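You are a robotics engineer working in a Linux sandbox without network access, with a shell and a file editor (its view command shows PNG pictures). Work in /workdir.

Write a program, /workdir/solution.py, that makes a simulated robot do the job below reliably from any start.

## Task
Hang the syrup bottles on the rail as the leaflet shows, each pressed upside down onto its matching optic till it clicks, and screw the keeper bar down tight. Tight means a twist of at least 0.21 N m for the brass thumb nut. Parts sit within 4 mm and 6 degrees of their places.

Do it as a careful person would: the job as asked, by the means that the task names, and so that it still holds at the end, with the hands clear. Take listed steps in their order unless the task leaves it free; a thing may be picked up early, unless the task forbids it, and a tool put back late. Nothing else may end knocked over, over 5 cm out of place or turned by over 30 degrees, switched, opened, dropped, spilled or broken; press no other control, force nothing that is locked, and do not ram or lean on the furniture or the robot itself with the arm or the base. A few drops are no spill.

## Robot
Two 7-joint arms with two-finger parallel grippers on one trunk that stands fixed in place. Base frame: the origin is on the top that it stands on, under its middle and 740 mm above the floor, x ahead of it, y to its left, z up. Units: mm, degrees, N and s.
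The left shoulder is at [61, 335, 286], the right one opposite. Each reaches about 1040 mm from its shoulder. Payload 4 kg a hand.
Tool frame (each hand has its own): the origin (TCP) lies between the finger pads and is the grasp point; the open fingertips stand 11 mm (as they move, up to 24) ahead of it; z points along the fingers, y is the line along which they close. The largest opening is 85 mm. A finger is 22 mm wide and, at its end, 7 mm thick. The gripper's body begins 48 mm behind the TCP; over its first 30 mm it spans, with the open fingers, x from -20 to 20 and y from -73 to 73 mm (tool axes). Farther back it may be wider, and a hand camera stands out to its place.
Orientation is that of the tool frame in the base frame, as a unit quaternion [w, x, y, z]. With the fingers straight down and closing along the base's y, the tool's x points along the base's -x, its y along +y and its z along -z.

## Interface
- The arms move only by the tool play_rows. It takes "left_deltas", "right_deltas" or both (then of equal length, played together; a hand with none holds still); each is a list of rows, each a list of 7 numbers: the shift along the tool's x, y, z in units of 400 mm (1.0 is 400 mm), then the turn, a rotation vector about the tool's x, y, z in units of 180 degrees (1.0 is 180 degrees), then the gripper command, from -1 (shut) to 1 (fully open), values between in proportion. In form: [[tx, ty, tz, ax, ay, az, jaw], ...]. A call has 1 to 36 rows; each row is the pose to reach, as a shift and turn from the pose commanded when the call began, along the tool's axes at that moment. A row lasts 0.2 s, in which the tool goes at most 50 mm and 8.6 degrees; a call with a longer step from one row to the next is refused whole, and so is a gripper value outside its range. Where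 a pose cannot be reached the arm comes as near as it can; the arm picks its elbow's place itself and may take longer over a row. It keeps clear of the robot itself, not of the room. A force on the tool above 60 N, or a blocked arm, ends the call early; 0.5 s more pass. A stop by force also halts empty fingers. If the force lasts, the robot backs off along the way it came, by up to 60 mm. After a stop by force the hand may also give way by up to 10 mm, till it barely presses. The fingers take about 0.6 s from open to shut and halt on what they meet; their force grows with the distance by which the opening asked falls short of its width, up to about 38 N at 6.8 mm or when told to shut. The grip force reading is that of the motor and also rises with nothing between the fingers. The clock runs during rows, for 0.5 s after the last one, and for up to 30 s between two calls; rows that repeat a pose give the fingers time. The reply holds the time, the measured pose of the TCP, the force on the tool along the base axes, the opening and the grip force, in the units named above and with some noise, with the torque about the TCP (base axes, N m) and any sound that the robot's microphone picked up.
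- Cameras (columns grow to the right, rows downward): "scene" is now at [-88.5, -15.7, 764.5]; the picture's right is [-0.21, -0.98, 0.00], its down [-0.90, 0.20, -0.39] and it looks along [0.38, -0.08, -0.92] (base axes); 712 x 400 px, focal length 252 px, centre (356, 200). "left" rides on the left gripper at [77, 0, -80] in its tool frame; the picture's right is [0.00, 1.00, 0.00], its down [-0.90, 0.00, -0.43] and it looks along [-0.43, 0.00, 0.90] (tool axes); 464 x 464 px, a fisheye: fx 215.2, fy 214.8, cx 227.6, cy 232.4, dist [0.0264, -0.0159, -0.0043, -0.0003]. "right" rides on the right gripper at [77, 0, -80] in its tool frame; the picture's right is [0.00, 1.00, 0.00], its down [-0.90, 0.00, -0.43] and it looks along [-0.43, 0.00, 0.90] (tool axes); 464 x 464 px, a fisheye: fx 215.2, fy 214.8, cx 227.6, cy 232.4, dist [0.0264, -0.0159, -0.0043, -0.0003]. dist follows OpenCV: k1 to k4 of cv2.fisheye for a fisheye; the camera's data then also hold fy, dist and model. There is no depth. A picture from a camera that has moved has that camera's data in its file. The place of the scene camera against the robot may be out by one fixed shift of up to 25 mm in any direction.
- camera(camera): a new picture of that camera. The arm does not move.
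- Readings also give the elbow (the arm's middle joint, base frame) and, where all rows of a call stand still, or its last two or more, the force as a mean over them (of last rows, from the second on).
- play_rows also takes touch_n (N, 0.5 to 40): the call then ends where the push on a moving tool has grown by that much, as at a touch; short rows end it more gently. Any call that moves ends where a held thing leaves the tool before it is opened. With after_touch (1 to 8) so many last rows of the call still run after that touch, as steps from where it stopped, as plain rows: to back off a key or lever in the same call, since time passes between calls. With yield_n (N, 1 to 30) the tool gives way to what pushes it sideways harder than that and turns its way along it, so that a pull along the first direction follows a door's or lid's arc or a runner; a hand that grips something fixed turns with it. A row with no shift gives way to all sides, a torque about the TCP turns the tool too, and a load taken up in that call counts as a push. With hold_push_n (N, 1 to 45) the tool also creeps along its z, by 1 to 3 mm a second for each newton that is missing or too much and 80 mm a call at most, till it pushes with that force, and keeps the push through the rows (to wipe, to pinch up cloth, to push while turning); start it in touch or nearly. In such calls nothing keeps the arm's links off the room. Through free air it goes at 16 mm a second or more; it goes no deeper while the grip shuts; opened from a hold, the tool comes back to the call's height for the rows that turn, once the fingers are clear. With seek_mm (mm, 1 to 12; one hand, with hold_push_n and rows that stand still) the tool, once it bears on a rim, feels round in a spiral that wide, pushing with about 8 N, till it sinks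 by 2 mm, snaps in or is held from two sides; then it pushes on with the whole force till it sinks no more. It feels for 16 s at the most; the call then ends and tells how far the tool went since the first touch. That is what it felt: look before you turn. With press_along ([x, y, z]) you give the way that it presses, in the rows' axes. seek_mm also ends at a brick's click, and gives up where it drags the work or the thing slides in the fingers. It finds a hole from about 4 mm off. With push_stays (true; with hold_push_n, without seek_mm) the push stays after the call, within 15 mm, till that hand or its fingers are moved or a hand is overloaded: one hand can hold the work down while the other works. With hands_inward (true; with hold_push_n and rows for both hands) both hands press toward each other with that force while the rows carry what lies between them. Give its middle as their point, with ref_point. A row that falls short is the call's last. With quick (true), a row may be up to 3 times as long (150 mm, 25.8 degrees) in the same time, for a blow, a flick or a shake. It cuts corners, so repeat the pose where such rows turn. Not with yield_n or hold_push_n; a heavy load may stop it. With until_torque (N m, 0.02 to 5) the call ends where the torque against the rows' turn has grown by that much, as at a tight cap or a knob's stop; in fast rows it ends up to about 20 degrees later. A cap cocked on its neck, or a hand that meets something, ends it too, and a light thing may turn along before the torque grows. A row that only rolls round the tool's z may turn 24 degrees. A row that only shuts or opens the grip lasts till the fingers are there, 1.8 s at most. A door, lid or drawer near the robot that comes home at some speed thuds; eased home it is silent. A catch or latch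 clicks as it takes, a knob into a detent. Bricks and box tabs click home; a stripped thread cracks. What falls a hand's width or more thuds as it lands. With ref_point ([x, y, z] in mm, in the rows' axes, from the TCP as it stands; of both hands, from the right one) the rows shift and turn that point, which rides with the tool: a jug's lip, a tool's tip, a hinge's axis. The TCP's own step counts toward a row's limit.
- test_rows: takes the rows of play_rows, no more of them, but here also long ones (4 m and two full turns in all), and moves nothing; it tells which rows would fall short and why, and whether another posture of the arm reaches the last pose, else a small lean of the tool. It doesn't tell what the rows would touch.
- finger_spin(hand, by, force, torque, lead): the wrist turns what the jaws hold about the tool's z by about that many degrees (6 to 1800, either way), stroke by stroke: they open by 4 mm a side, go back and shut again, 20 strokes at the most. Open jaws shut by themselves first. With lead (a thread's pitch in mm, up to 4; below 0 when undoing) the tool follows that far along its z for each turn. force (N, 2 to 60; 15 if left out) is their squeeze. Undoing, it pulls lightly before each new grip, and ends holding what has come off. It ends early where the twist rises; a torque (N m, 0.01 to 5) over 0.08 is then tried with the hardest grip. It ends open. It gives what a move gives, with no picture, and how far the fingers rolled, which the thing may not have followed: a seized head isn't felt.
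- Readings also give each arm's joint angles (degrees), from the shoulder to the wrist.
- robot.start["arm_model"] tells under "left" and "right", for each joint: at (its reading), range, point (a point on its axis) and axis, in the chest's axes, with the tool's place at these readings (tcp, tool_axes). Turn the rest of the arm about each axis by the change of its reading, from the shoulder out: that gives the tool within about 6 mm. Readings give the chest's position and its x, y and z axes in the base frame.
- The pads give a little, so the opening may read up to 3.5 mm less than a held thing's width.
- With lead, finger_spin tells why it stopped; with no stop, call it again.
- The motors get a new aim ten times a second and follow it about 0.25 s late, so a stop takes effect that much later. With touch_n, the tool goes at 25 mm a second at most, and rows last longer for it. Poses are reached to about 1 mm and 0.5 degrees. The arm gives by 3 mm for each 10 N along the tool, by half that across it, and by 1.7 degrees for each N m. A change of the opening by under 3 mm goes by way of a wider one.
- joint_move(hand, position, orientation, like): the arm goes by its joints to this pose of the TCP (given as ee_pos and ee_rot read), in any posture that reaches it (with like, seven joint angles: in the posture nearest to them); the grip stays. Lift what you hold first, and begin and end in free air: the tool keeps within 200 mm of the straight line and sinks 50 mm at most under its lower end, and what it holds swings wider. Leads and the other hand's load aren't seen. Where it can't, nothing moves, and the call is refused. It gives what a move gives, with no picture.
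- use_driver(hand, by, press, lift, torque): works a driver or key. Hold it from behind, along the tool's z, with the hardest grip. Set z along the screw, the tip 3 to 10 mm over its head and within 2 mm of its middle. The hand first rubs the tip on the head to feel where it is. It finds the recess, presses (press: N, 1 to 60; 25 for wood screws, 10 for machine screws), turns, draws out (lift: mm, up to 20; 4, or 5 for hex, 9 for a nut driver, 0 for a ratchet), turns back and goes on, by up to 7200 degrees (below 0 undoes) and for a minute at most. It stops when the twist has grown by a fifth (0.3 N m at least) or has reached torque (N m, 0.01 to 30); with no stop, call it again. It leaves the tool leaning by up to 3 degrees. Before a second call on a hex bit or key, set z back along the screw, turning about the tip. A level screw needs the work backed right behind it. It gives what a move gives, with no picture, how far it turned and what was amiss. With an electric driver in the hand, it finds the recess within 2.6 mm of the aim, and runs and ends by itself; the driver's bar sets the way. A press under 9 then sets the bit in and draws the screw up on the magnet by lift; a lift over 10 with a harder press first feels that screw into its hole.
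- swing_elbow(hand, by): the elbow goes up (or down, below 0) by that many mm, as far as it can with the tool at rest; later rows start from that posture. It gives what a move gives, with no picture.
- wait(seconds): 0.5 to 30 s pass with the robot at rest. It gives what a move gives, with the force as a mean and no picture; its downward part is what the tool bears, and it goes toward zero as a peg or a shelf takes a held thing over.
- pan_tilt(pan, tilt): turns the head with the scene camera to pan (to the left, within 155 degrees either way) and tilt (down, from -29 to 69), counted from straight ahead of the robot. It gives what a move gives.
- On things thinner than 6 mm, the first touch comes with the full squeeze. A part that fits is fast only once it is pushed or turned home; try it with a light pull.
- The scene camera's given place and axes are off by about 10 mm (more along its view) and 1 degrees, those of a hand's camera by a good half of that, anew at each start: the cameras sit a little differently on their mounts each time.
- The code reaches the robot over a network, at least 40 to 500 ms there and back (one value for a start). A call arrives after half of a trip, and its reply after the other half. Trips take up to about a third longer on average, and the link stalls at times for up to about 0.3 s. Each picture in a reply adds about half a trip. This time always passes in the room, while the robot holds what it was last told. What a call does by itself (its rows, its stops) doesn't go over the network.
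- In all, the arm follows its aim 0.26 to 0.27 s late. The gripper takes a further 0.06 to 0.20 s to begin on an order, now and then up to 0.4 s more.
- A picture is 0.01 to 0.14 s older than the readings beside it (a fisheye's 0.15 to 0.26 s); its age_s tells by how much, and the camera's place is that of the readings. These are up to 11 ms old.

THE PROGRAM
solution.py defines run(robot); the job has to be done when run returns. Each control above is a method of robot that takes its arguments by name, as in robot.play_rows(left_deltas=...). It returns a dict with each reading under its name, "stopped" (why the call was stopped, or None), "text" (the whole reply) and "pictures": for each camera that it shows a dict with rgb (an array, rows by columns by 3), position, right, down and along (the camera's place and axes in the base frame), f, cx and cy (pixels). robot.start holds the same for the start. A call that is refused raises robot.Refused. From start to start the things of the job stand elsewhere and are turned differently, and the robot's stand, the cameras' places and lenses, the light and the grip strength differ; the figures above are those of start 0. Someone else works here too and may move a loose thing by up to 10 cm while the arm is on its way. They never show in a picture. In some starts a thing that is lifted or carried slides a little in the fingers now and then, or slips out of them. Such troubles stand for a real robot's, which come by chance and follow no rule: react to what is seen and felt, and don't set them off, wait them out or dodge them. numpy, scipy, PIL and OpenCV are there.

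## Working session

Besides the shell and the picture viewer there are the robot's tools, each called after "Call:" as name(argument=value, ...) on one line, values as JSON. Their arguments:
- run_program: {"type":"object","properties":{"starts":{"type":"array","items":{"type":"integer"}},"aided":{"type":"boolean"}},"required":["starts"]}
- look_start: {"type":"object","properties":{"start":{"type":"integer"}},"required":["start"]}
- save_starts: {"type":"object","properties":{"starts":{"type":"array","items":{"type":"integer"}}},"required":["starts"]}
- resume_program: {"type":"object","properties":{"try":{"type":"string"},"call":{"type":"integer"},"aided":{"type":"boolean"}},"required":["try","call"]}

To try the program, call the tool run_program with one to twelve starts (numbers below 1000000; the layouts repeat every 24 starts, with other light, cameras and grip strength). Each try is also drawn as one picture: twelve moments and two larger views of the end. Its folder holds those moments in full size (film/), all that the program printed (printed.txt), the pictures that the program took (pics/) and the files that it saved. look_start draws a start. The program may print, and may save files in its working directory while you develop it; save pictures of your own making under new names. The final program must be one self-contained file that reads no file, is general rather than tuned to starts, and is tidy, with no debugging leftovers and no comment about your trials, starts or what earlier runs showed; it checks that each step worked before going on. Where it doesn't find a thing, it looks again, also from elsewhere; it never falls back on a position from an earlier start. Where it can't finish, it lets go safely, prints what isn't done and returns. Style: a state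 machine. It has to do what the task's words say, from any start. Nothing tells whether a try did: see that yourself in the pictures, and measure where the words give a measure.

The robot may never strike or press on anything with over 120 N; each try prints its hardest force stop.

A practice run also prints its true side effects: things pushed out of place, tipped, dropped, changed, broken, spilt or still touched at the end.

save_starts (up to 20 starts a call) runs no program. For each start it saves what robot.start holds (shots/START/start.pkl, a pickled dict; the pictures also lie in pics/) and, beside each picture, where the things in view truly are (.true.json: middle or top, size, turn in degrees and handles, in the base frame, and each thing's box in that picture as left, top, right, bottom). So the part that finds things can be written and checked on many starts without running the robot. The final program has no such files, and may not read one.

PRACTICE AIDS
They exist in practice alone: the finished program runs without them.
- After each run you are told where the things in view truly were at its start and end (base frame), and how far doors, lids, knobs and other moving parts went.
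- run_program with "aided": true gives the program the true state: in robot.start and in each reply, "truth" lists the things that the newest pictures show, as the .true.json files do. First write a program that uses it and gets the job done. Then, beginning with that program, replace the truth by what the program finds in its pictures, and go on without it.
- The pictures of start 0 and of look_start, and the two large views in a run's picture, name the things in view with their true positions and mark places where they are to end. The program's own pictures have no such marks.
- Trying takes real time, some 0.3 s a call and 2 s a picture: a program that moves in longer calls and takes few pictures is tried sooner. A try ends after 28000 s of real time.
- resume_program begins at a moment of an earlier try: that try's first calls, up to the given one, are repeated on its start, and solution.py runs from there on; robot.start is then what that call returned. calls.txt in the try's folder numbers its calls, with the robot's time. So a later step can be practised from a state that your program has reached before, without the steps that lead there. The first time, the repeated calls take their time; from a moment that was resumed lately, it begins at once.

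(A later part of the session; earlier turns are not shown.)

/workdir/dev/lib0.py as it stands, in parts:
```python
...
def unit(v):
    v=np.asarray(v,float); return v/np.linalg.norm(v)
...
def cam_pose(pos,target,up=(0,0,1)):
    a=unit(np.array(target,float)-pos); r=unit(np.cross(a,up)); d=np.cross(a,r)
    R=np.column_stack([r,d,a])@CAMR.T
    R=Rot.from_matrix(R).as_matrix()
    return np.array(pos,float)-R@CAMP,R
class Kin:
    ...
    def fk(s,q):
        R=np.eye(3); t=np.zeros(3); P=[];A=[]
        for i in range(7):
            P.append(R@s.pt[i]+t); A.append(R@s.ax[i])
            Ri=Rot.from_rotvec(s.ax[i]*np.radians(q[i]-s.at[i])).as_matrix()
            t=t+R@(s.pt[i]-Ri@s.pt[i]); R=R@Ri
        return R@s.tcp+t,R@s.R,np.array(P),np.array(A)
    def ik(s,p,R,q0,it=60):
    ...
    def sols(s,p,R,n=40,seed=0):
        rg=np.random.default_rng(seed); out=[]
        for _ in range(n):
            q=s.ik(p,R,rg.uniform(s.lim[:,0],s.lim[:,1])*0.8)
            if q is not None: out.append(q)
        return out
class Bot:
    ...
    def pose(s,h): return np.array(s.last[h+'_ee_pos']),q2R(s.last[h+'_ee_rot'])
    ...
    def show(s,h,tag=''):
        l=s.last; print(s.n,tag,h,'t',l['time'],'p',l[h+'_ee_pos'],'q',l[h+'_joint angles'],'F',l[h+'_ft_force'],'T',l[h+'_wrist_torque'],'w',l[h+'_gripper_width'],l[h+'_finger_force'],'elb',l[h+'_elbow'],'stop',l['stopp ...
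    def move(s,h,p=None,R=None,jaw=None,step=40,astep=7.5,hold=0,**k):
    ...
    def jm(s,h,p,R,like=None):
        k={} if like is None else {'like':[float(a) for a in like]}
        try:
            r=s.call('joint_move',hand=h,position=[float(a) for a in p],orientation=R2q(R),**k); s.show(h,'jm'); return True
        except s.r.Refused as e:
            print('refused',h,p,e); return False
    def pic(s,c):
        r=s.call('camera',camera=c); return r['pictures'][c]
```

```bash
cd /workdir; ls runs/004_start9 runs/004_start9/pics; cat runs/004_start9/calls.txt | cut -c1-200; head -c 2500 runs/004_start9/printed.txt; cat > dev/vis.py <<'E'
import json,cv2,numpy as np,glob
def load(path):
    c=json.load(open(path.replace('.png','.json')))
    for k in ('position','right','down','along','dist'):
        if k in c: c[k]=np.array(c[k])
    c['rgb']=cv2.imread(path)[:,:,::-1].copy(); return c
def proj(c,P):
    d=np.asarray(P,float)-c['position']; x=d@c['right']; y=d@c['down']; z=d@c['along']
    if 'dist' in c:
        r=np.hypot(x,y)+1e-9; t=np.arctan2(r,z); k=c['dist']; td=t*(1+k[0]*t**2+k[1]*t**4+k[2]*t**6+k[3]*t**8)
        return np.stack([c['cx']+c['f']*td*x/r,c['cy']+c['fy']*td*y/r],-1)
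    return np.stack([c['cx']+c['f']*x/z,c['cy']+c['f']*y/z],-1)
def ortho(c,O,U,V,w,h,s):
    u,v=np.meshgrid((np.arange(int(w*s))+.5)/s-w/2,(np.arange(int(h*s))+.5)/s-h/2)
    P=np.array(O)+u[...,None]*np.array(U)+v[...,None]*np.array(V)
    m=proj(c,P).astype(np.float32)
    return cv2.remap(c['rgb'],m[...,0],m[...,1],cv2.INTER_CUBIC)
def save(p,im): cv2.imwrite(p,np.ascontiguousarray(im[:,:,::-1]))
def grid(ims,n):
    ims=list(ims); 
    while len(ims)%n: ims.append(np.zeros_like(ims[0]))
    return np.vstack([np.hstack(ims[i:i+n]) for i in range(0,len(ims),n)])
def up(im,s): return cv2.resize(im,None,fx=s,fy=s,interpolation=cv2.INTER_CUBIC)
E
python3 -c "
from dev.vis import *
fs=sorted(glob.glob('runs/004_start9/pics/*right.png')); print(fs)
save('v/a.png',up(load(fs[1])['rgb'],3))
"
```

```text
runs/004_start9:
calls.txt
film
film.png
pics
printed.txt
solution.py

runs/004_start9/pics:
000_left.json
000_left.png
000_right.json
000_right.png
000_scene.json
000_scene.png
005_right.json
005_right.png
007_right.json
007_right.png
010_right.json
010_right.png
012_right.json
012_right.png
014_right.json
014_right.png
017_right.json
017_right.png
019_right.json
019_right.png
1 2.0 s play_rows
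2 5.4 s joint_move
3 7.4 s play_rows
4 7.5 s camera
5 9.6 s play_rows
6 9.8 s camera
7 11.7 s play_rows
8 11.8 s camera
9 13.5 s play_rows
10 13.6 s camera
11 15.3 s play_rows
12 15.4 s camera
13 17.2 s play_rows
14 17.3 s camera
15 19.2 s play_rows
16 19.3 s camera
1 move right t 2.0 p [278.7, -639.7, 401.2] q [-46.7, 8.7, 10.2, 79.8, -1.5, 91.7, -123.3] F [-1.0, 0.5, 0.0] T [0.02, 0.0, 0.02] w 85.4 0.0 elb [100.7, -380.1, 700.0] stop None
time: 2.0
left_ee_pos: [459.9, -10.1, 373.9]
left_ee_rot: [0.0, 0.0, 1.0, -0.001]
left_ft_force: [0.2, 0.0, 1.1]
left_wrist_torque: [-0.01, 0.02, 0.0]
left_gripper_width: 85.2
left_finger_force: 0.0
left_joint angles: [36.9, 30.6, -7.0, 53.3, 3.6, 96.3, 137.5]
left_elbow: [234.3, 204.5, 647.7]
right_ee_pos: [278.7, -639.7, 401.2]
right_ee_rot: [0.0, 0.0, 1.0, 0.0]
right_ft_force: [-1.0, 0.5, 0.0]
right_wrist_torque: [0.02, 0.0, 0.02]
right_gripper_width: 85.4
right_finger_force: 0.0
right_joint angles: [-46.7, 8.7, 10.2, 79.8, -1.5, 91.7, -123.3]
right_elbow: [100.7, -380.1, 700.0]
right joints allow a turn about the tool's z of: [50.0, -300.0]
chest position: [0.1, -0.0, 285.7]
chest axes: [[1.0, 0.0, 0.0], [0.0, 1.0, 0.0], [0.0, 0.0, 1.0]]
head pan, tilt: [-22.3, 60.9]
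dict_keys(['stopped', 'text', 'time', 'left_ee_pos', 'left_ee_rot', 'left_ft_force', 'left_wrist_torque', 'left_gripper_width', 'left_finger_force', 'left_joint angles', 'left_elbow', 'right_ee_pos', 'right_ee_rot', 'right_ft_force', 'right_wrist_torque', 'right_gripper_width', 'right_finger_force', 'right_joint angles', 'right_elbow', "right joints allow a turn about the tool's z of", 'chest position', 'chest axes', 'head pan, tilt', 'truth', 'pictures']) dict_keys([])
2 jm right t 5.4 p [181.0, -581.0, 206.0] q [6.2, 54.8, 41.3, 110.4, 23.9, 78.7, -140.0] F [0.6, -0.1, -0.2] T [-0.02, 0.03, -0.03] w 85.4 0.1 elb [403.8, -300.1, 524.8] stop None
3 move right t 7.4 p [183.9, -579.6, 204.9] q [6.7, 55.1, 41.1, 110.2, 23.9, 78.8, -140.1] F [-0.9, -0.1, -0.5] T [0.0, 0.01, 0.0] w 85.4 0.0 elb [404.1, -293.6, 524.9] stop None
5 move right t 9.6 p [119.0, -731.4, 192.6] q [-13.6, 54.2, 45.8, 106.9, 33.3, 61.5, -131.3] F [0.3, -1.3, 0.4] T [0.0, 0.0, 0.0] w 85.4 0.1 elb [392.8, -418.4, 527.4] stop None
7 move right t 11.7 p [79.6, -614.9, 189.5] q [-1.3, 48.8, 46.0, 126.6, 32.3, 56.6, -142.0] F [1.1, -0.2, 0.5] T [0.0, -0.01, 0.0] w 85.4 0.0 elb [379.2, -343.6, 558.4] stop None
9 move right t 13.5 p [44.2, -513.9, 192.5] q [11.8, 45.2, 43.9, 140.6, 26.2, 55.2, -150.4] F [0.7, -0.2, 0.1] T [-0.02, -0.01, -0.02] w 85.4 0.0 elb [357.4, -273.9, 578.4] stop None
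11 move right t 15.3 p [113.3, -489.2, 154.8] q [12.8, 33.0, 39.7, 136.1, 17.8, 55.4, -147.0] F [0.3, 0.0, 0.3] T [0.0, -0.01, 0.0] w 85.4 0.0 elb [287.3, -285.7, 635['runs/004_start9/pics/000_right.png', 'runs/004_start9/pics/005_right.png', 'runs/004_start9/pics/007_right.png', 'runs/004_start9/pics/010_right.png', 'runs/004_start9/pics/012_right.png', 'runs/004_start9/pics/014_right.png', 'runs/004_start9/pics/017_right.png', 'runs/004_start9/pics/019_right.png']
```

View /workdir/v/a.png

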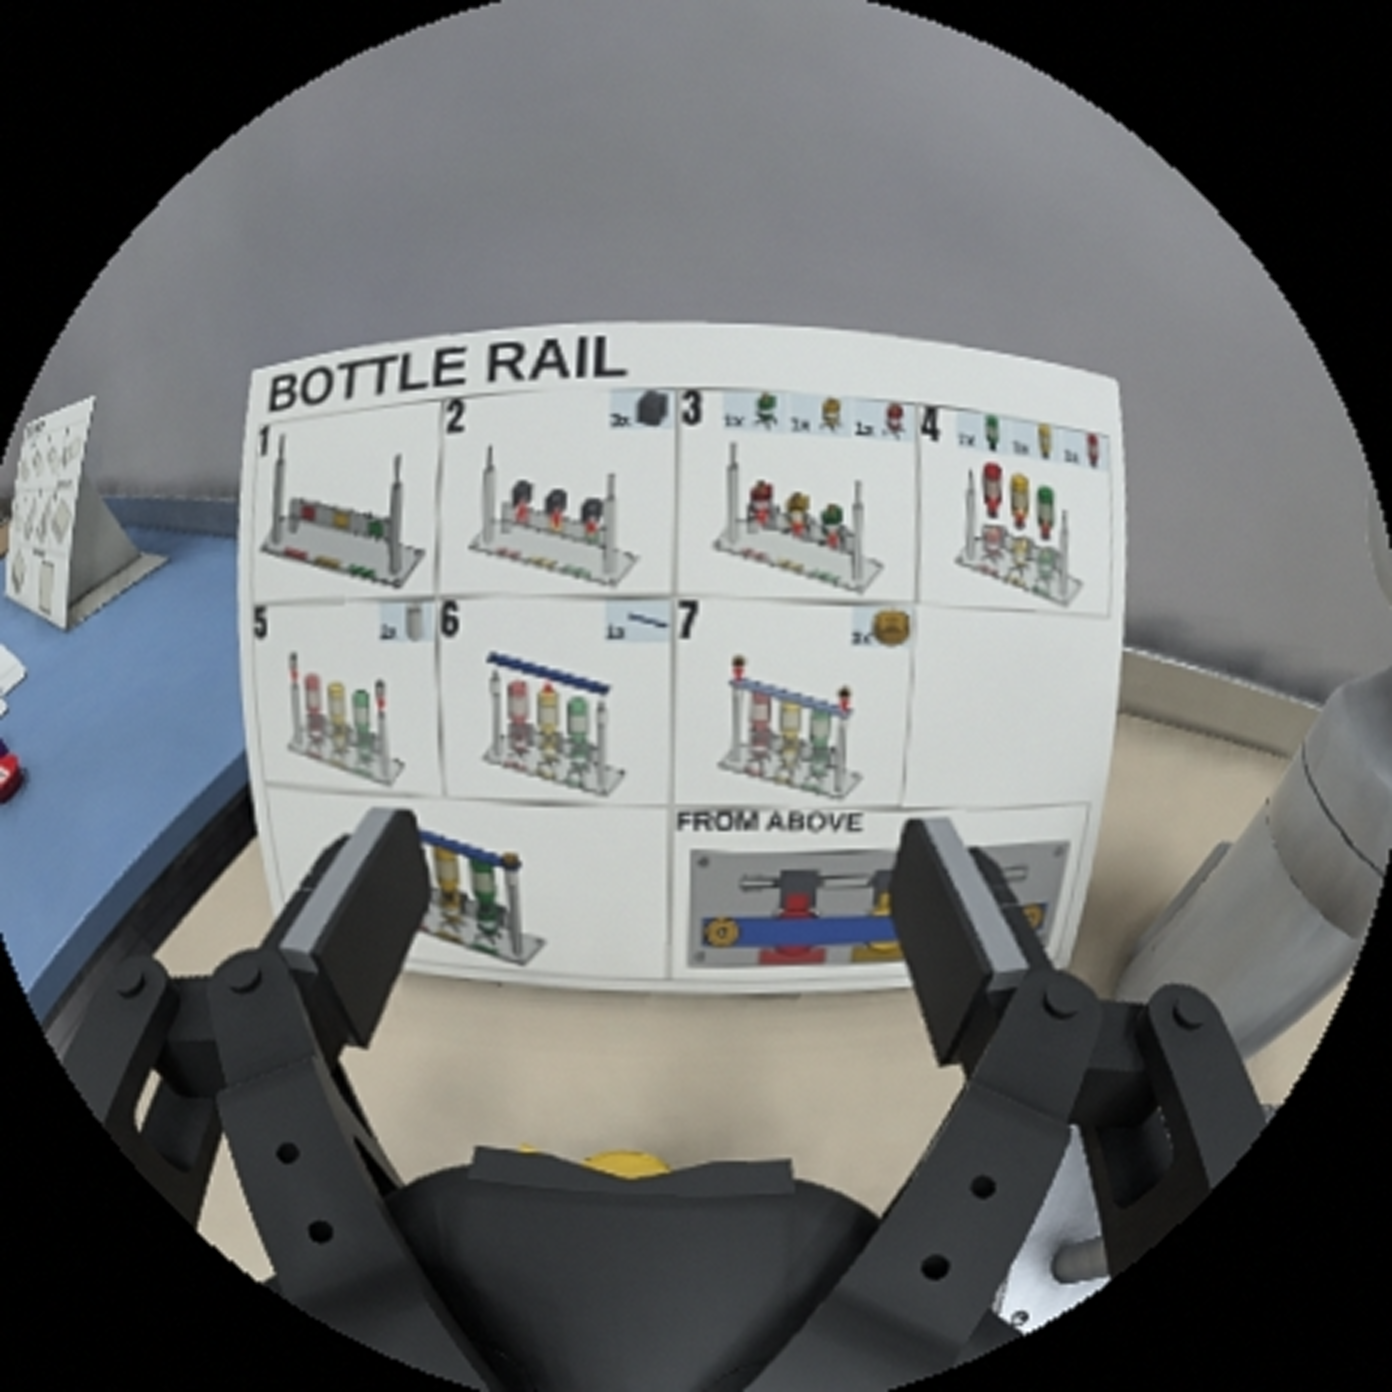

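View /workdir/runs/004_start9/film.png

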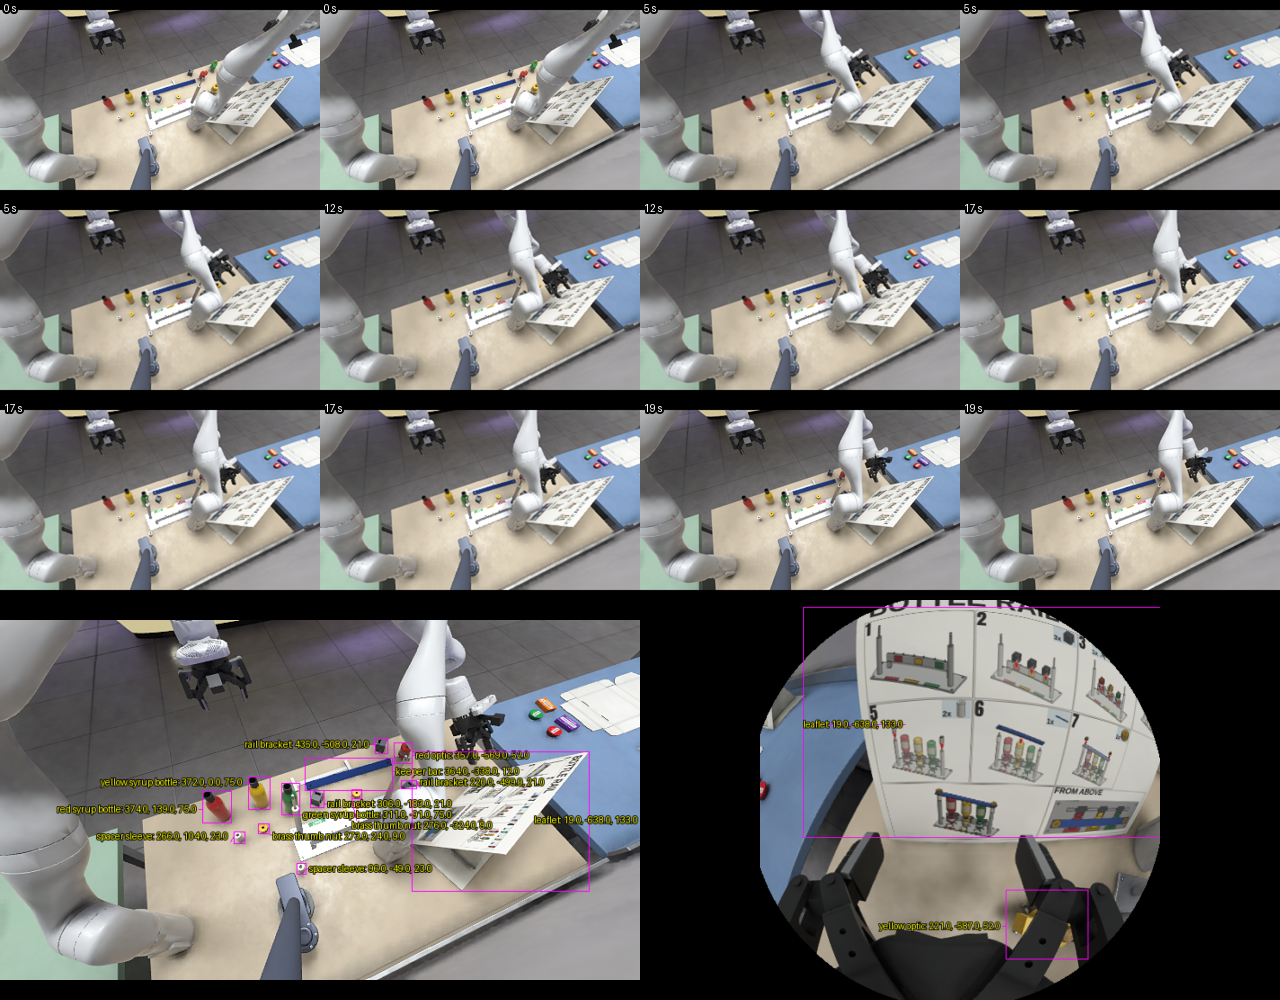

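```bash
cd /workdir; python3 -c "
from dev.vis import *
from dev.lib0 import unit
fs=sorted(glob.glob('runs/004_start9/pics/*right.png'))
C=np.array([44,-629,133.]); L=np.array([-.33,.945,0]); U=unit([-140*.945,-140*.33,265])
ims=[]
for f,(u,v) in zip(fs[2:],[(-110,60),(0,60),(110,60),(110,-80),(0,-40),(-110,-60)]):
    ims.append(ortho(load(f),C+L*u+U*v,L,-U,220,170,3.5))
save('v/a.png',grid(ims,2))
"
```

```text
(no output)
```

View /workdir/v/a.png

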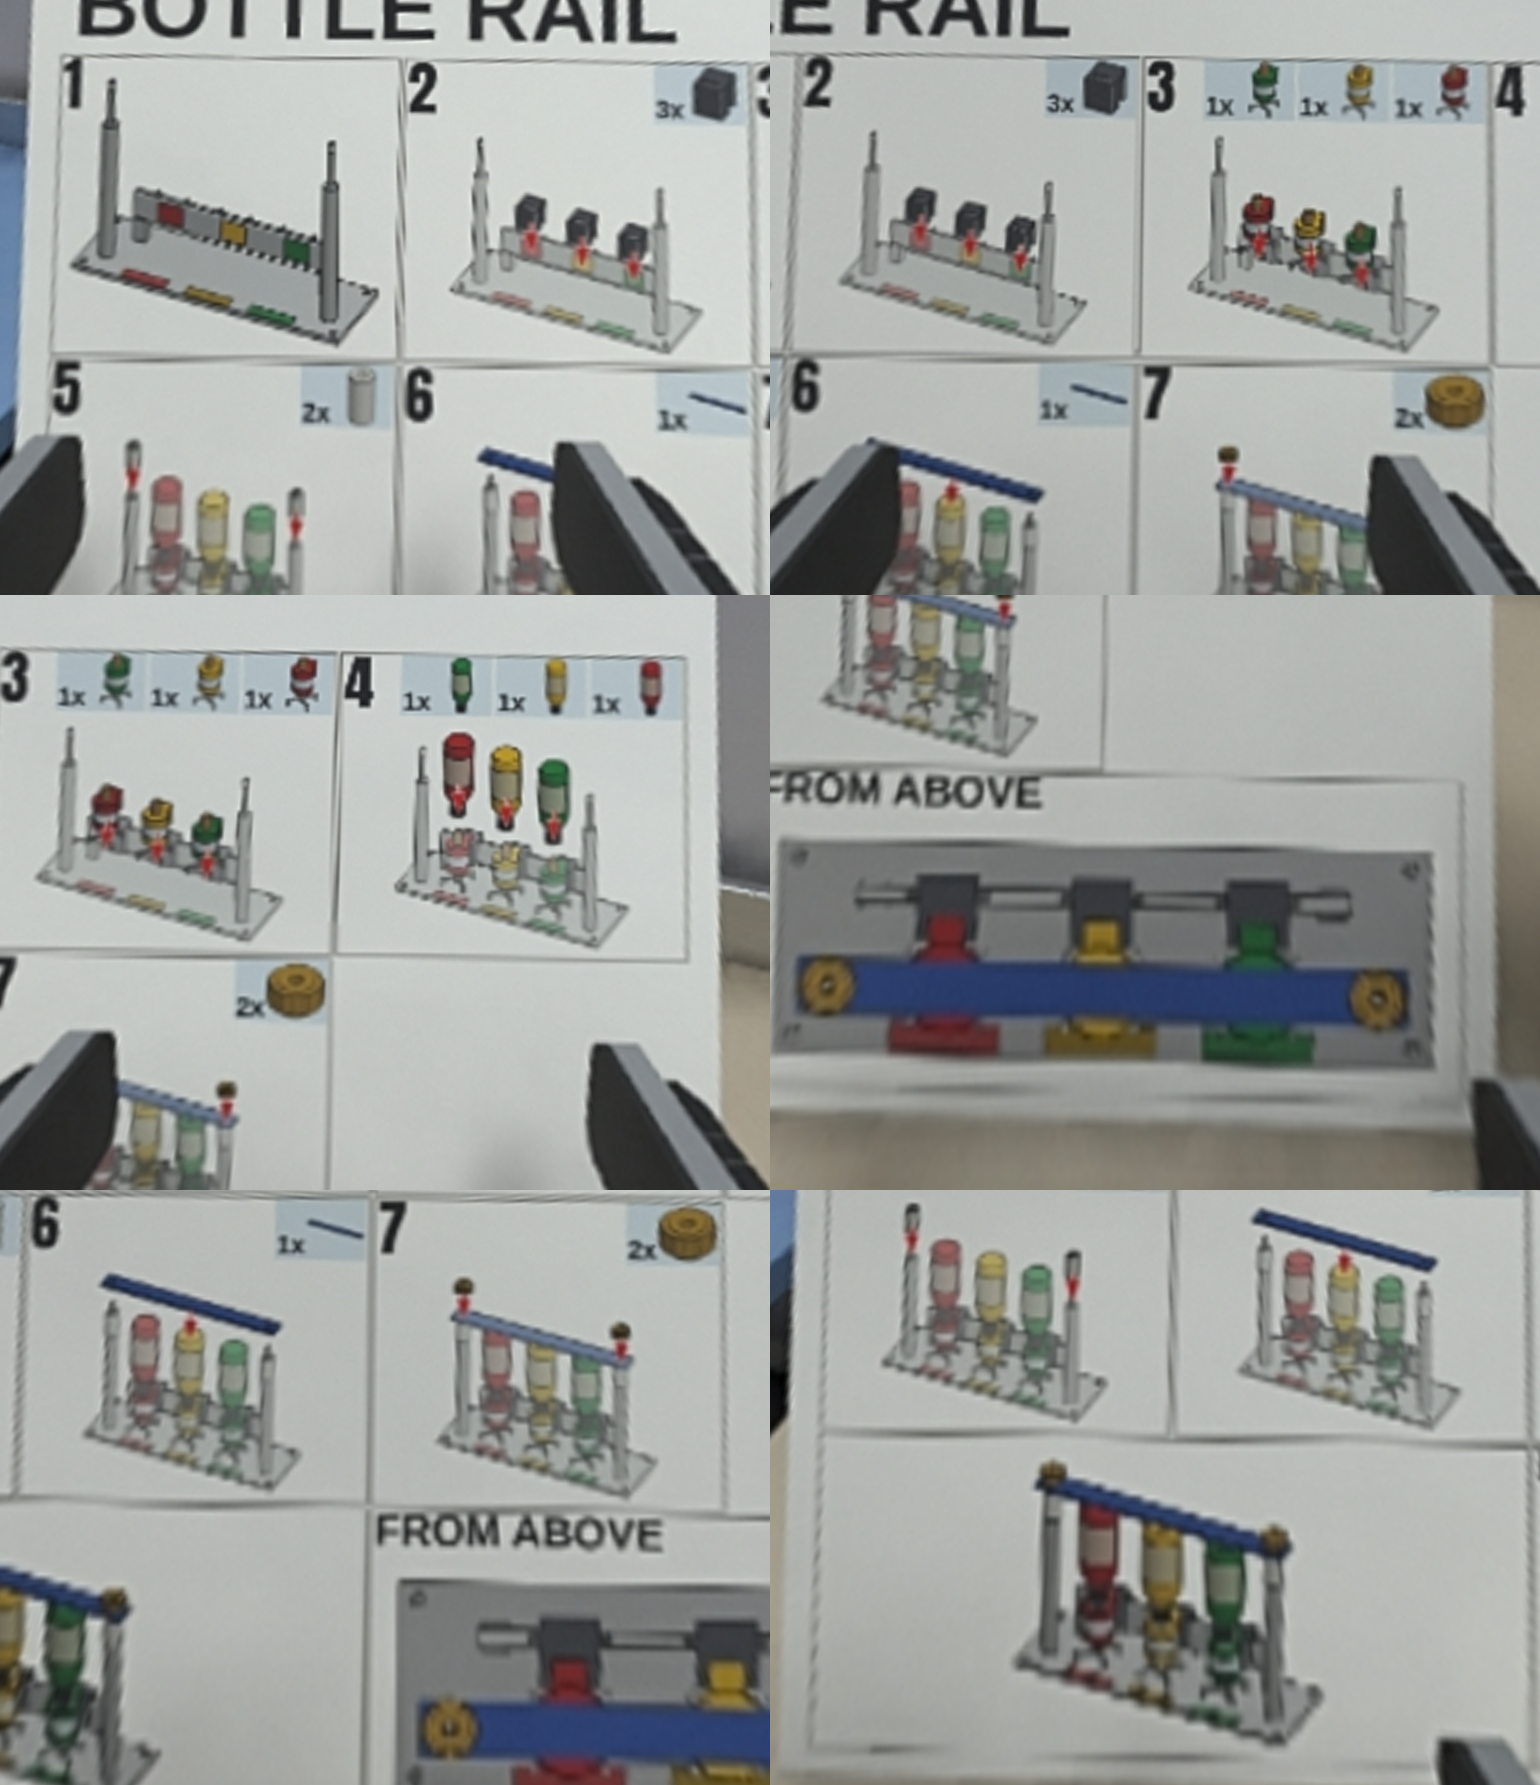

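```bash
cd /workdir; cat > dev/e2.py <<'E'
def run(robot):
    b=Bot(robot); b.verbose=False
    K={h:Kin(robot.start['arm_model'][h],np.array(robot.start['chest position'])) for h in ('left','right')}
    def view(h,tg,az,el,d,safe=330):
        tg=np.array(tg,float)
        a,e=np.radians([az,el]); pos=tg+d*np.array([np.cos(a)*np.cos(e),np.sin(a)*np.cos(e),np.sin(e)])
        p,R=cam_pose(pos,tg,up=(-np.cos(a)*np.sin(e),-np.sin(a)*np.sin(e),np.cos(e)))
        p0,R0=b.pose(h); q0=np.array(b.last[h+'_joint angles'])
        S=K[h].sols(p,R,25); pu=np.array([p[0],p[1],max(p[2],safe)])
        S=[(q,K[h].ik(pu,R,q)) for q in S]
        S=[(q,u) for q,u in S if u is not None and K[h].fk(q)[2][3][2]>450 and abs(q[2])<100 and abs(q[0])<120 and max(abs(q[6]),abs(u[6]),abs(q[4]),abs(u[4]))<168]
        if not S: print('no ik',tg,az,el); return
        q,u=min(S,key=lambda s:np.abs(s[1]-q0).sum()+abs(s[0][2])*2)
        if p0[2]<safe: b.move(h,[p0[0],p0[1],safe])
        if not b.jm(h,pu,R,u): return
        b.move(h,p,R); b.move(h,p,R,hold=2); b.show(h,f'view {az} {el}')
        b.pic(h)
    b.move('left',[300,400,420])
    o=[290,-229,70]
    for az,el,d in [(0,88,170),(90,88,170),(-13,45,160),(20,45,160),(77,45,160),(167,75,170),(-103,60,190)]:
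        view('right',o,az,el,d)
    b.move('right',[300,-450,400])
    o=[316,72,30]
    for az,el,d in [(-9,88,130),(-9,50,130),(-50,50,130),(-99,50,130),(171,80,140)]:
        view('left',o,az,el,d)
    for o,az,el,d in [([110,0,80],0,88,190),([110,0,80],0,50,190),([110,0,70],0,30,220),([110,70,70],0,50,150),([110,-70,70],0,50,150),([140,150,230],0,50,150),([379,348,110],0,40,190),([379,348,130],90,85,150),([409,206,30],0,50,130),([440,4,10],0,50,180),([440,4,10],180,85,180)]:
        view('left',o,az,el,d)
E
cat dev/lib0.py dev/e2.py > solution.py
```

```text
(no output)
```

Call:
run_program(starts=[22], aided=true)

```text
start 22: the program ran to its end; ended at 127 s after 45 calls; force stops 0; side effects: none; picture: runs/005_start22/film.png
truly, at the start (base frame, mm): rail bracket middle [376.0, -438.0, 21.0], turned -56.0 degrees; red optic middle [267.0, -434.0, 52.0], turned 164.0 degrees; rail bracket middle [140.0, -395.0, 21.0], turned 42.0 degrees; yellow optic middle [340.0, -332.0, 52.0], turned -67.0 degrees; rail bracket middle [316.0, 72.0, 21.0], turned 171.0 degrees; green optic middle [290.0, -229.0, 52.0], turned -103.0 degrees; spacer sleeve middle [187.0, 322.0, 23.0], turned 49.0 degrees; spacer sleeve middle [409.0, 206.0, 23.0], turned 86.0 degrees; keeper bar middle [440.0, 4.0, 11.0], turned 90.0 degrees; red syrup bottle middle [379.0, 348.0, 75.0], turned -57.0 degrees; yellow syrup bottle middle [335.0, 246.0, 75.0], turned -74.0 degrees; green syrup bottle middle [147.0, 221.0, 75.0], turned -99.0 degrees; brass thumb nut middle [290.0, 131.0, 9.0], turned -150.0 degrees; brass thumb nut middle [57.0, 208.0, 9.0], turned -135.0 degrees
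truly, at the end (base frame, mm): rail bracket middle [376.0, -438.0, 21.0], turned -56.0 degrees; red optic middle [267.0, -434.0, 52.0], turned 164.0 degrees; rail bracket middle [140.0, -395.0, 21.0], turned 42.0 degrees; yellow optic middle [340.0, -332.0, 52.0], turned -67.0 degrees; rail bracket middle [316.0, 72.0, 21.0], turned 171.0 degrees; green optic middle [290.0, -229.0, 52.0], turned -103.0 degrees; spacer sleeve middle [187.0, 322.0, 23.0], turned 49.0 degrees; spacer sleeve middle [409.0, 206.0, 23.0], turned 86.0 degrees; keeper bar middle [440.0, 4.0, 11.0], turned 90.0 degrees; red syrup bottle middle [379.0, 348.0, 75.0], turned -57.0 degrees; yellow syrup bottle middle [335.0, 246.0, 75.0], turned -74.0 degrees; green syrup bottle middle [147.0, 221.0, 75.0], turned -99.0 degrees; brass thumb nut middle [290.0, 131.0, 9.0], turned -150.0 degrees; brass thumb nut middle [57.0, 208.0, 9.0], turned -135.0 degrees
0.01] w 85.3 0.1 elb [206.5, -548.5, 613.9] stop None
17 jm left t 58.7 p [351.4, 66.6, 329.9] q [4.7, 41.6, -61.2, 67.7, 14.0, 106.7, 126.9] F [-0.5, 0.0, -0.2] T [0.01, -0.01, 0.0] w 85.0 0.1 elb [334.6, 313.7, 605.1] stop None
19 view -9 88 left t 62.0 p [351.1, 65.1, 52.8] q [5.9, 60.6, -51.1, 90.2, 28.1, 70.7, 126.4] F [0.1, 0.1, 0.4] T [0.02, 0.03, 0.02] w 85.0 0.0 elb [424.7, 298.5, 497.4] stop None
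no ik [316.  72.  30.] -9 50
no ik [316.  72.  30.] -50 50
no ik [316.  72.  30.] -99 50
no ik [316.  72.  30.] 171 80
22 jm left t 69.0 p [147.6, 0.1, 329.5] q [9.6, 28.3, -69.6, 91.2, -0.4, 84.3, 102.1] F [0.1, 0.5, 0.4] T [0.03, 0.0, 0.01] w 85.0 0.0 elb [253.4, 308.4, 661.7] stop None
24 view 0 88 left t 71.8 p [148.3, -0.1, 163.9] q [15.9, 40.6, -60.0, 108.9, 9.9, 57.7, 102.3] F [-0.7, -0.7, 0.2] T [0.0, -0.02, 0.04] w 85.0 0.1 elb [321.3, 262.8, 608.3] stop None
27 jm left t 88.2 p [190.9, -0.0, 330.0] q [30.3, 38.9, -14.2, 82.4, 145.6, -109.6, -41.9] F [-0.7, -0.7, 0.8] T [-0.01, -0.01, 0.0] w 85.0 0.1 elb [290.4, 202.1, 613.3] stop None
29 view 0 50 left t 91.2 p [191.9, 0.7, 122.9] q [32.1, 57.9, -10.8, 88.8, 151.1, -88.8, -26.4] F [-0.3, 0.0, 0.1] T [0.02, -0.01, -0.01] w 85.0 0.0 elb [368.0, 147.7, 509.7] stop None
no ik [110.   0.  70.] 0 30
no ik [110.  70.  70.] 0 50
32 jm left t 95.8 p [165.1, -70.1, 329.7] q [38.8, 42.1, -13.3, 75.6, 140.4, -107.5, -48.6] F [0.1, -1.2, 0.2] T [0.0, 0.03, 0.0] w 85.0 0.0 elb [283.1, 157.3, 601.1] stop None
34 view 0 50 left t 99.7 p [166.2, -69.5, 81.6] q [40.5, 64.8, -9.4, 81.2, 145.1, -87.0, -29.0] F [-0.5, -0.1, -0.3] T [0.03, 0.01, 0.01] w 85.0 0.1 elb [353.9, 86.6, 467.5] stop None
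no ik [140. 150. 230.] 0 50
no ik [379. 348. 110.] 0 40
37 jm left t 108.6 p [378.8, 386.7, 329.1] q [-49.0, 12.8, -18.6, 96.7, 157.9, -87.6, -55.8] F [0.6, 0.1, 0.6] T [0.02, 0.0, -0.02] w 85.0 0.0 elb [118.0, 402.3, 696.9] stop None
39 view 90 85 left t 112.0 p [378.6, 387.2, 171.7] q [-47.3, 25.4, -18.0, 112.9, 158.8, -60.5, -46.9] F [0.4, 0.1, 0.6] T [-0.01, 0.0, 0.01] w 85.0 0.1 elb [177.7, 460.4, 667.1] stop None
no ik [409. 206.  30.] 0 50
no ik [440.   4.  10.] 0 50
42 jm left t 124.1 p [398.9, 4.0, 330.6] q [42.1, 11.6, -22.5, 98.1, 36.3, 61.4, -78.5] F [0.3, 0.4, 0.1] T [0.02, 0.0, 0.03] w 85.0 0.1 elb [126.2, 279.3, 694.8] stop None
44 view 180 85 left t 127.3 p [398.5, 4.0, 82.3] q [56.5, 34.8, -6.1, 120.0, 75.0, 31.4, -129.2] F [0.3, 0.3, 0.2] T [-0.02, 0.0, 0.01] w 85.0 0.2 elb [195.9, 133.5, 629.0] stop None
```

```bash
cd /workdir; grep -E "no ik|refused|view" runs/005_start22/printed.txt | cut -c1-140; python3 -c "
from dev.vis import *
fs=sorted(glob.glob('runs/005_start22/pics/*.png'))[3:]; print(fs)
save('v/a.png',grid([load(f)['rgb'] for f in fs],4))
"
```

```text
4 view 0 88 right t 10.2 p [326.1, -229.1, 134.2] q [-26.3, 51.9, -68.1, 107.1, 30.4, 76.5, 124.6] F [-0.5, 0.3, -0.3] T [-0.02, -0.01, -0.0
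9 view 90 88 right t 29.4 p [290.0, -191.0, 133.2] q [49.1, 25.7, -1.8, 119.1, 20.7, 58.8, -155.4] F [0.9, 0.0, 0.7] T [-0.01, -0.01, -0.03]
no ik [ 290. -229.   70.] -13 45
no ik [ 290. -229.   70.] 20 45
no ik [ 290. -229.   70.] 77 45
no ik [ 290. -229.   70.] 167 75
14 view -103 60 right t 50.2 p [274.2, -299.9, 124.9] q [-55.0, 38.6, -1.0, 140.0, 132.5, -55.9, -2.1] F [-0.2, 0.6, -0.6] T [-0.03, 0.0, 0.
19 view -9 88 left t 62.0 p [351.1, 65.1, 52.8] q [5.9, 60.6, -51.1, 90.2, 28.1, 70.7, 126.4] F [0.1, 0.1, 0.4] T [0.02, 0.03, 0.02] w 85.0 
no ik [316.  72.  30.] -9 50
no ik [316.  72.  30.] -50 50
no ik [316.  72.  30.] -99 50
no ik [316.  72.  30.] 171 80
24 view 0 88 left t 71.8 p [148.3, -0.1, 163.9] q [15.9, 40.6, -60.0, 108.9, 9.9, 57.7, 102.3] F [-0.7, -0.7, 0.2] T [0.0, -0.02, 0.04] w 85
29 view 0 50 left t 91.2 p [191.9, 0.7, 122.9] q [32.1, 57.9, -10.8, 88.8, 151.1, -88.8, -26.4] F [-0.3, 0.0, 0.1] T [0.02, -0.01, -0.01] w 
no ik [110.   0.  70.] 0 30
no ik [110.  70.  70.] 0 50
34 view 0 50 left t 99.7 p [166.2, -69.5, 81.6] q [40.5, 64.8, -9.4, 81.2, 145.1, -87.0, -29.0] F [-0.5, -0.1, -0.3] T [0.03, 0.01, 0.01] w 
no ik [140. 150. 230.] 0 50
no ik [379. 348. 110.] 0 40
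39 view 90 85 left t 112.0 p [378.6, 387.2, 171.7] q [-47.3, 25.4, -18.0, 112.9, 158.8, -60.5, -46.9] F [0.4, 0.1, 0.6] T [-0.01, 0.0, 0.01]
no ik [409. 206.  30.] 0 50
no ik [440.   4.  10.] 0 50
44 view 180 85 left t 127.3 p [398.5, 4.0, 82.3] q [56.5, 34.8, -6.1, 120.0, 75.0, 31.4, -129.2] F [0.3, 0.3, 0.2] T [-0.02, 0.0, 0.01] w 85
['runs/005_start22/pics/006_right.png', 'runs/005_start22/pics/012_right.png', 'runs/005_start22/pics/019_right.png', 'runs/005_start22/pics/026_left.png', 'runs/005_start22/pics/032_left.png', 'runs/005_start22/pics/039_left.png', 'runs/005_start22/pics/046_left.png', 'runs/005_start22/pics/052_left.png', 'runs/005_start22/pics/059_left.png']
```

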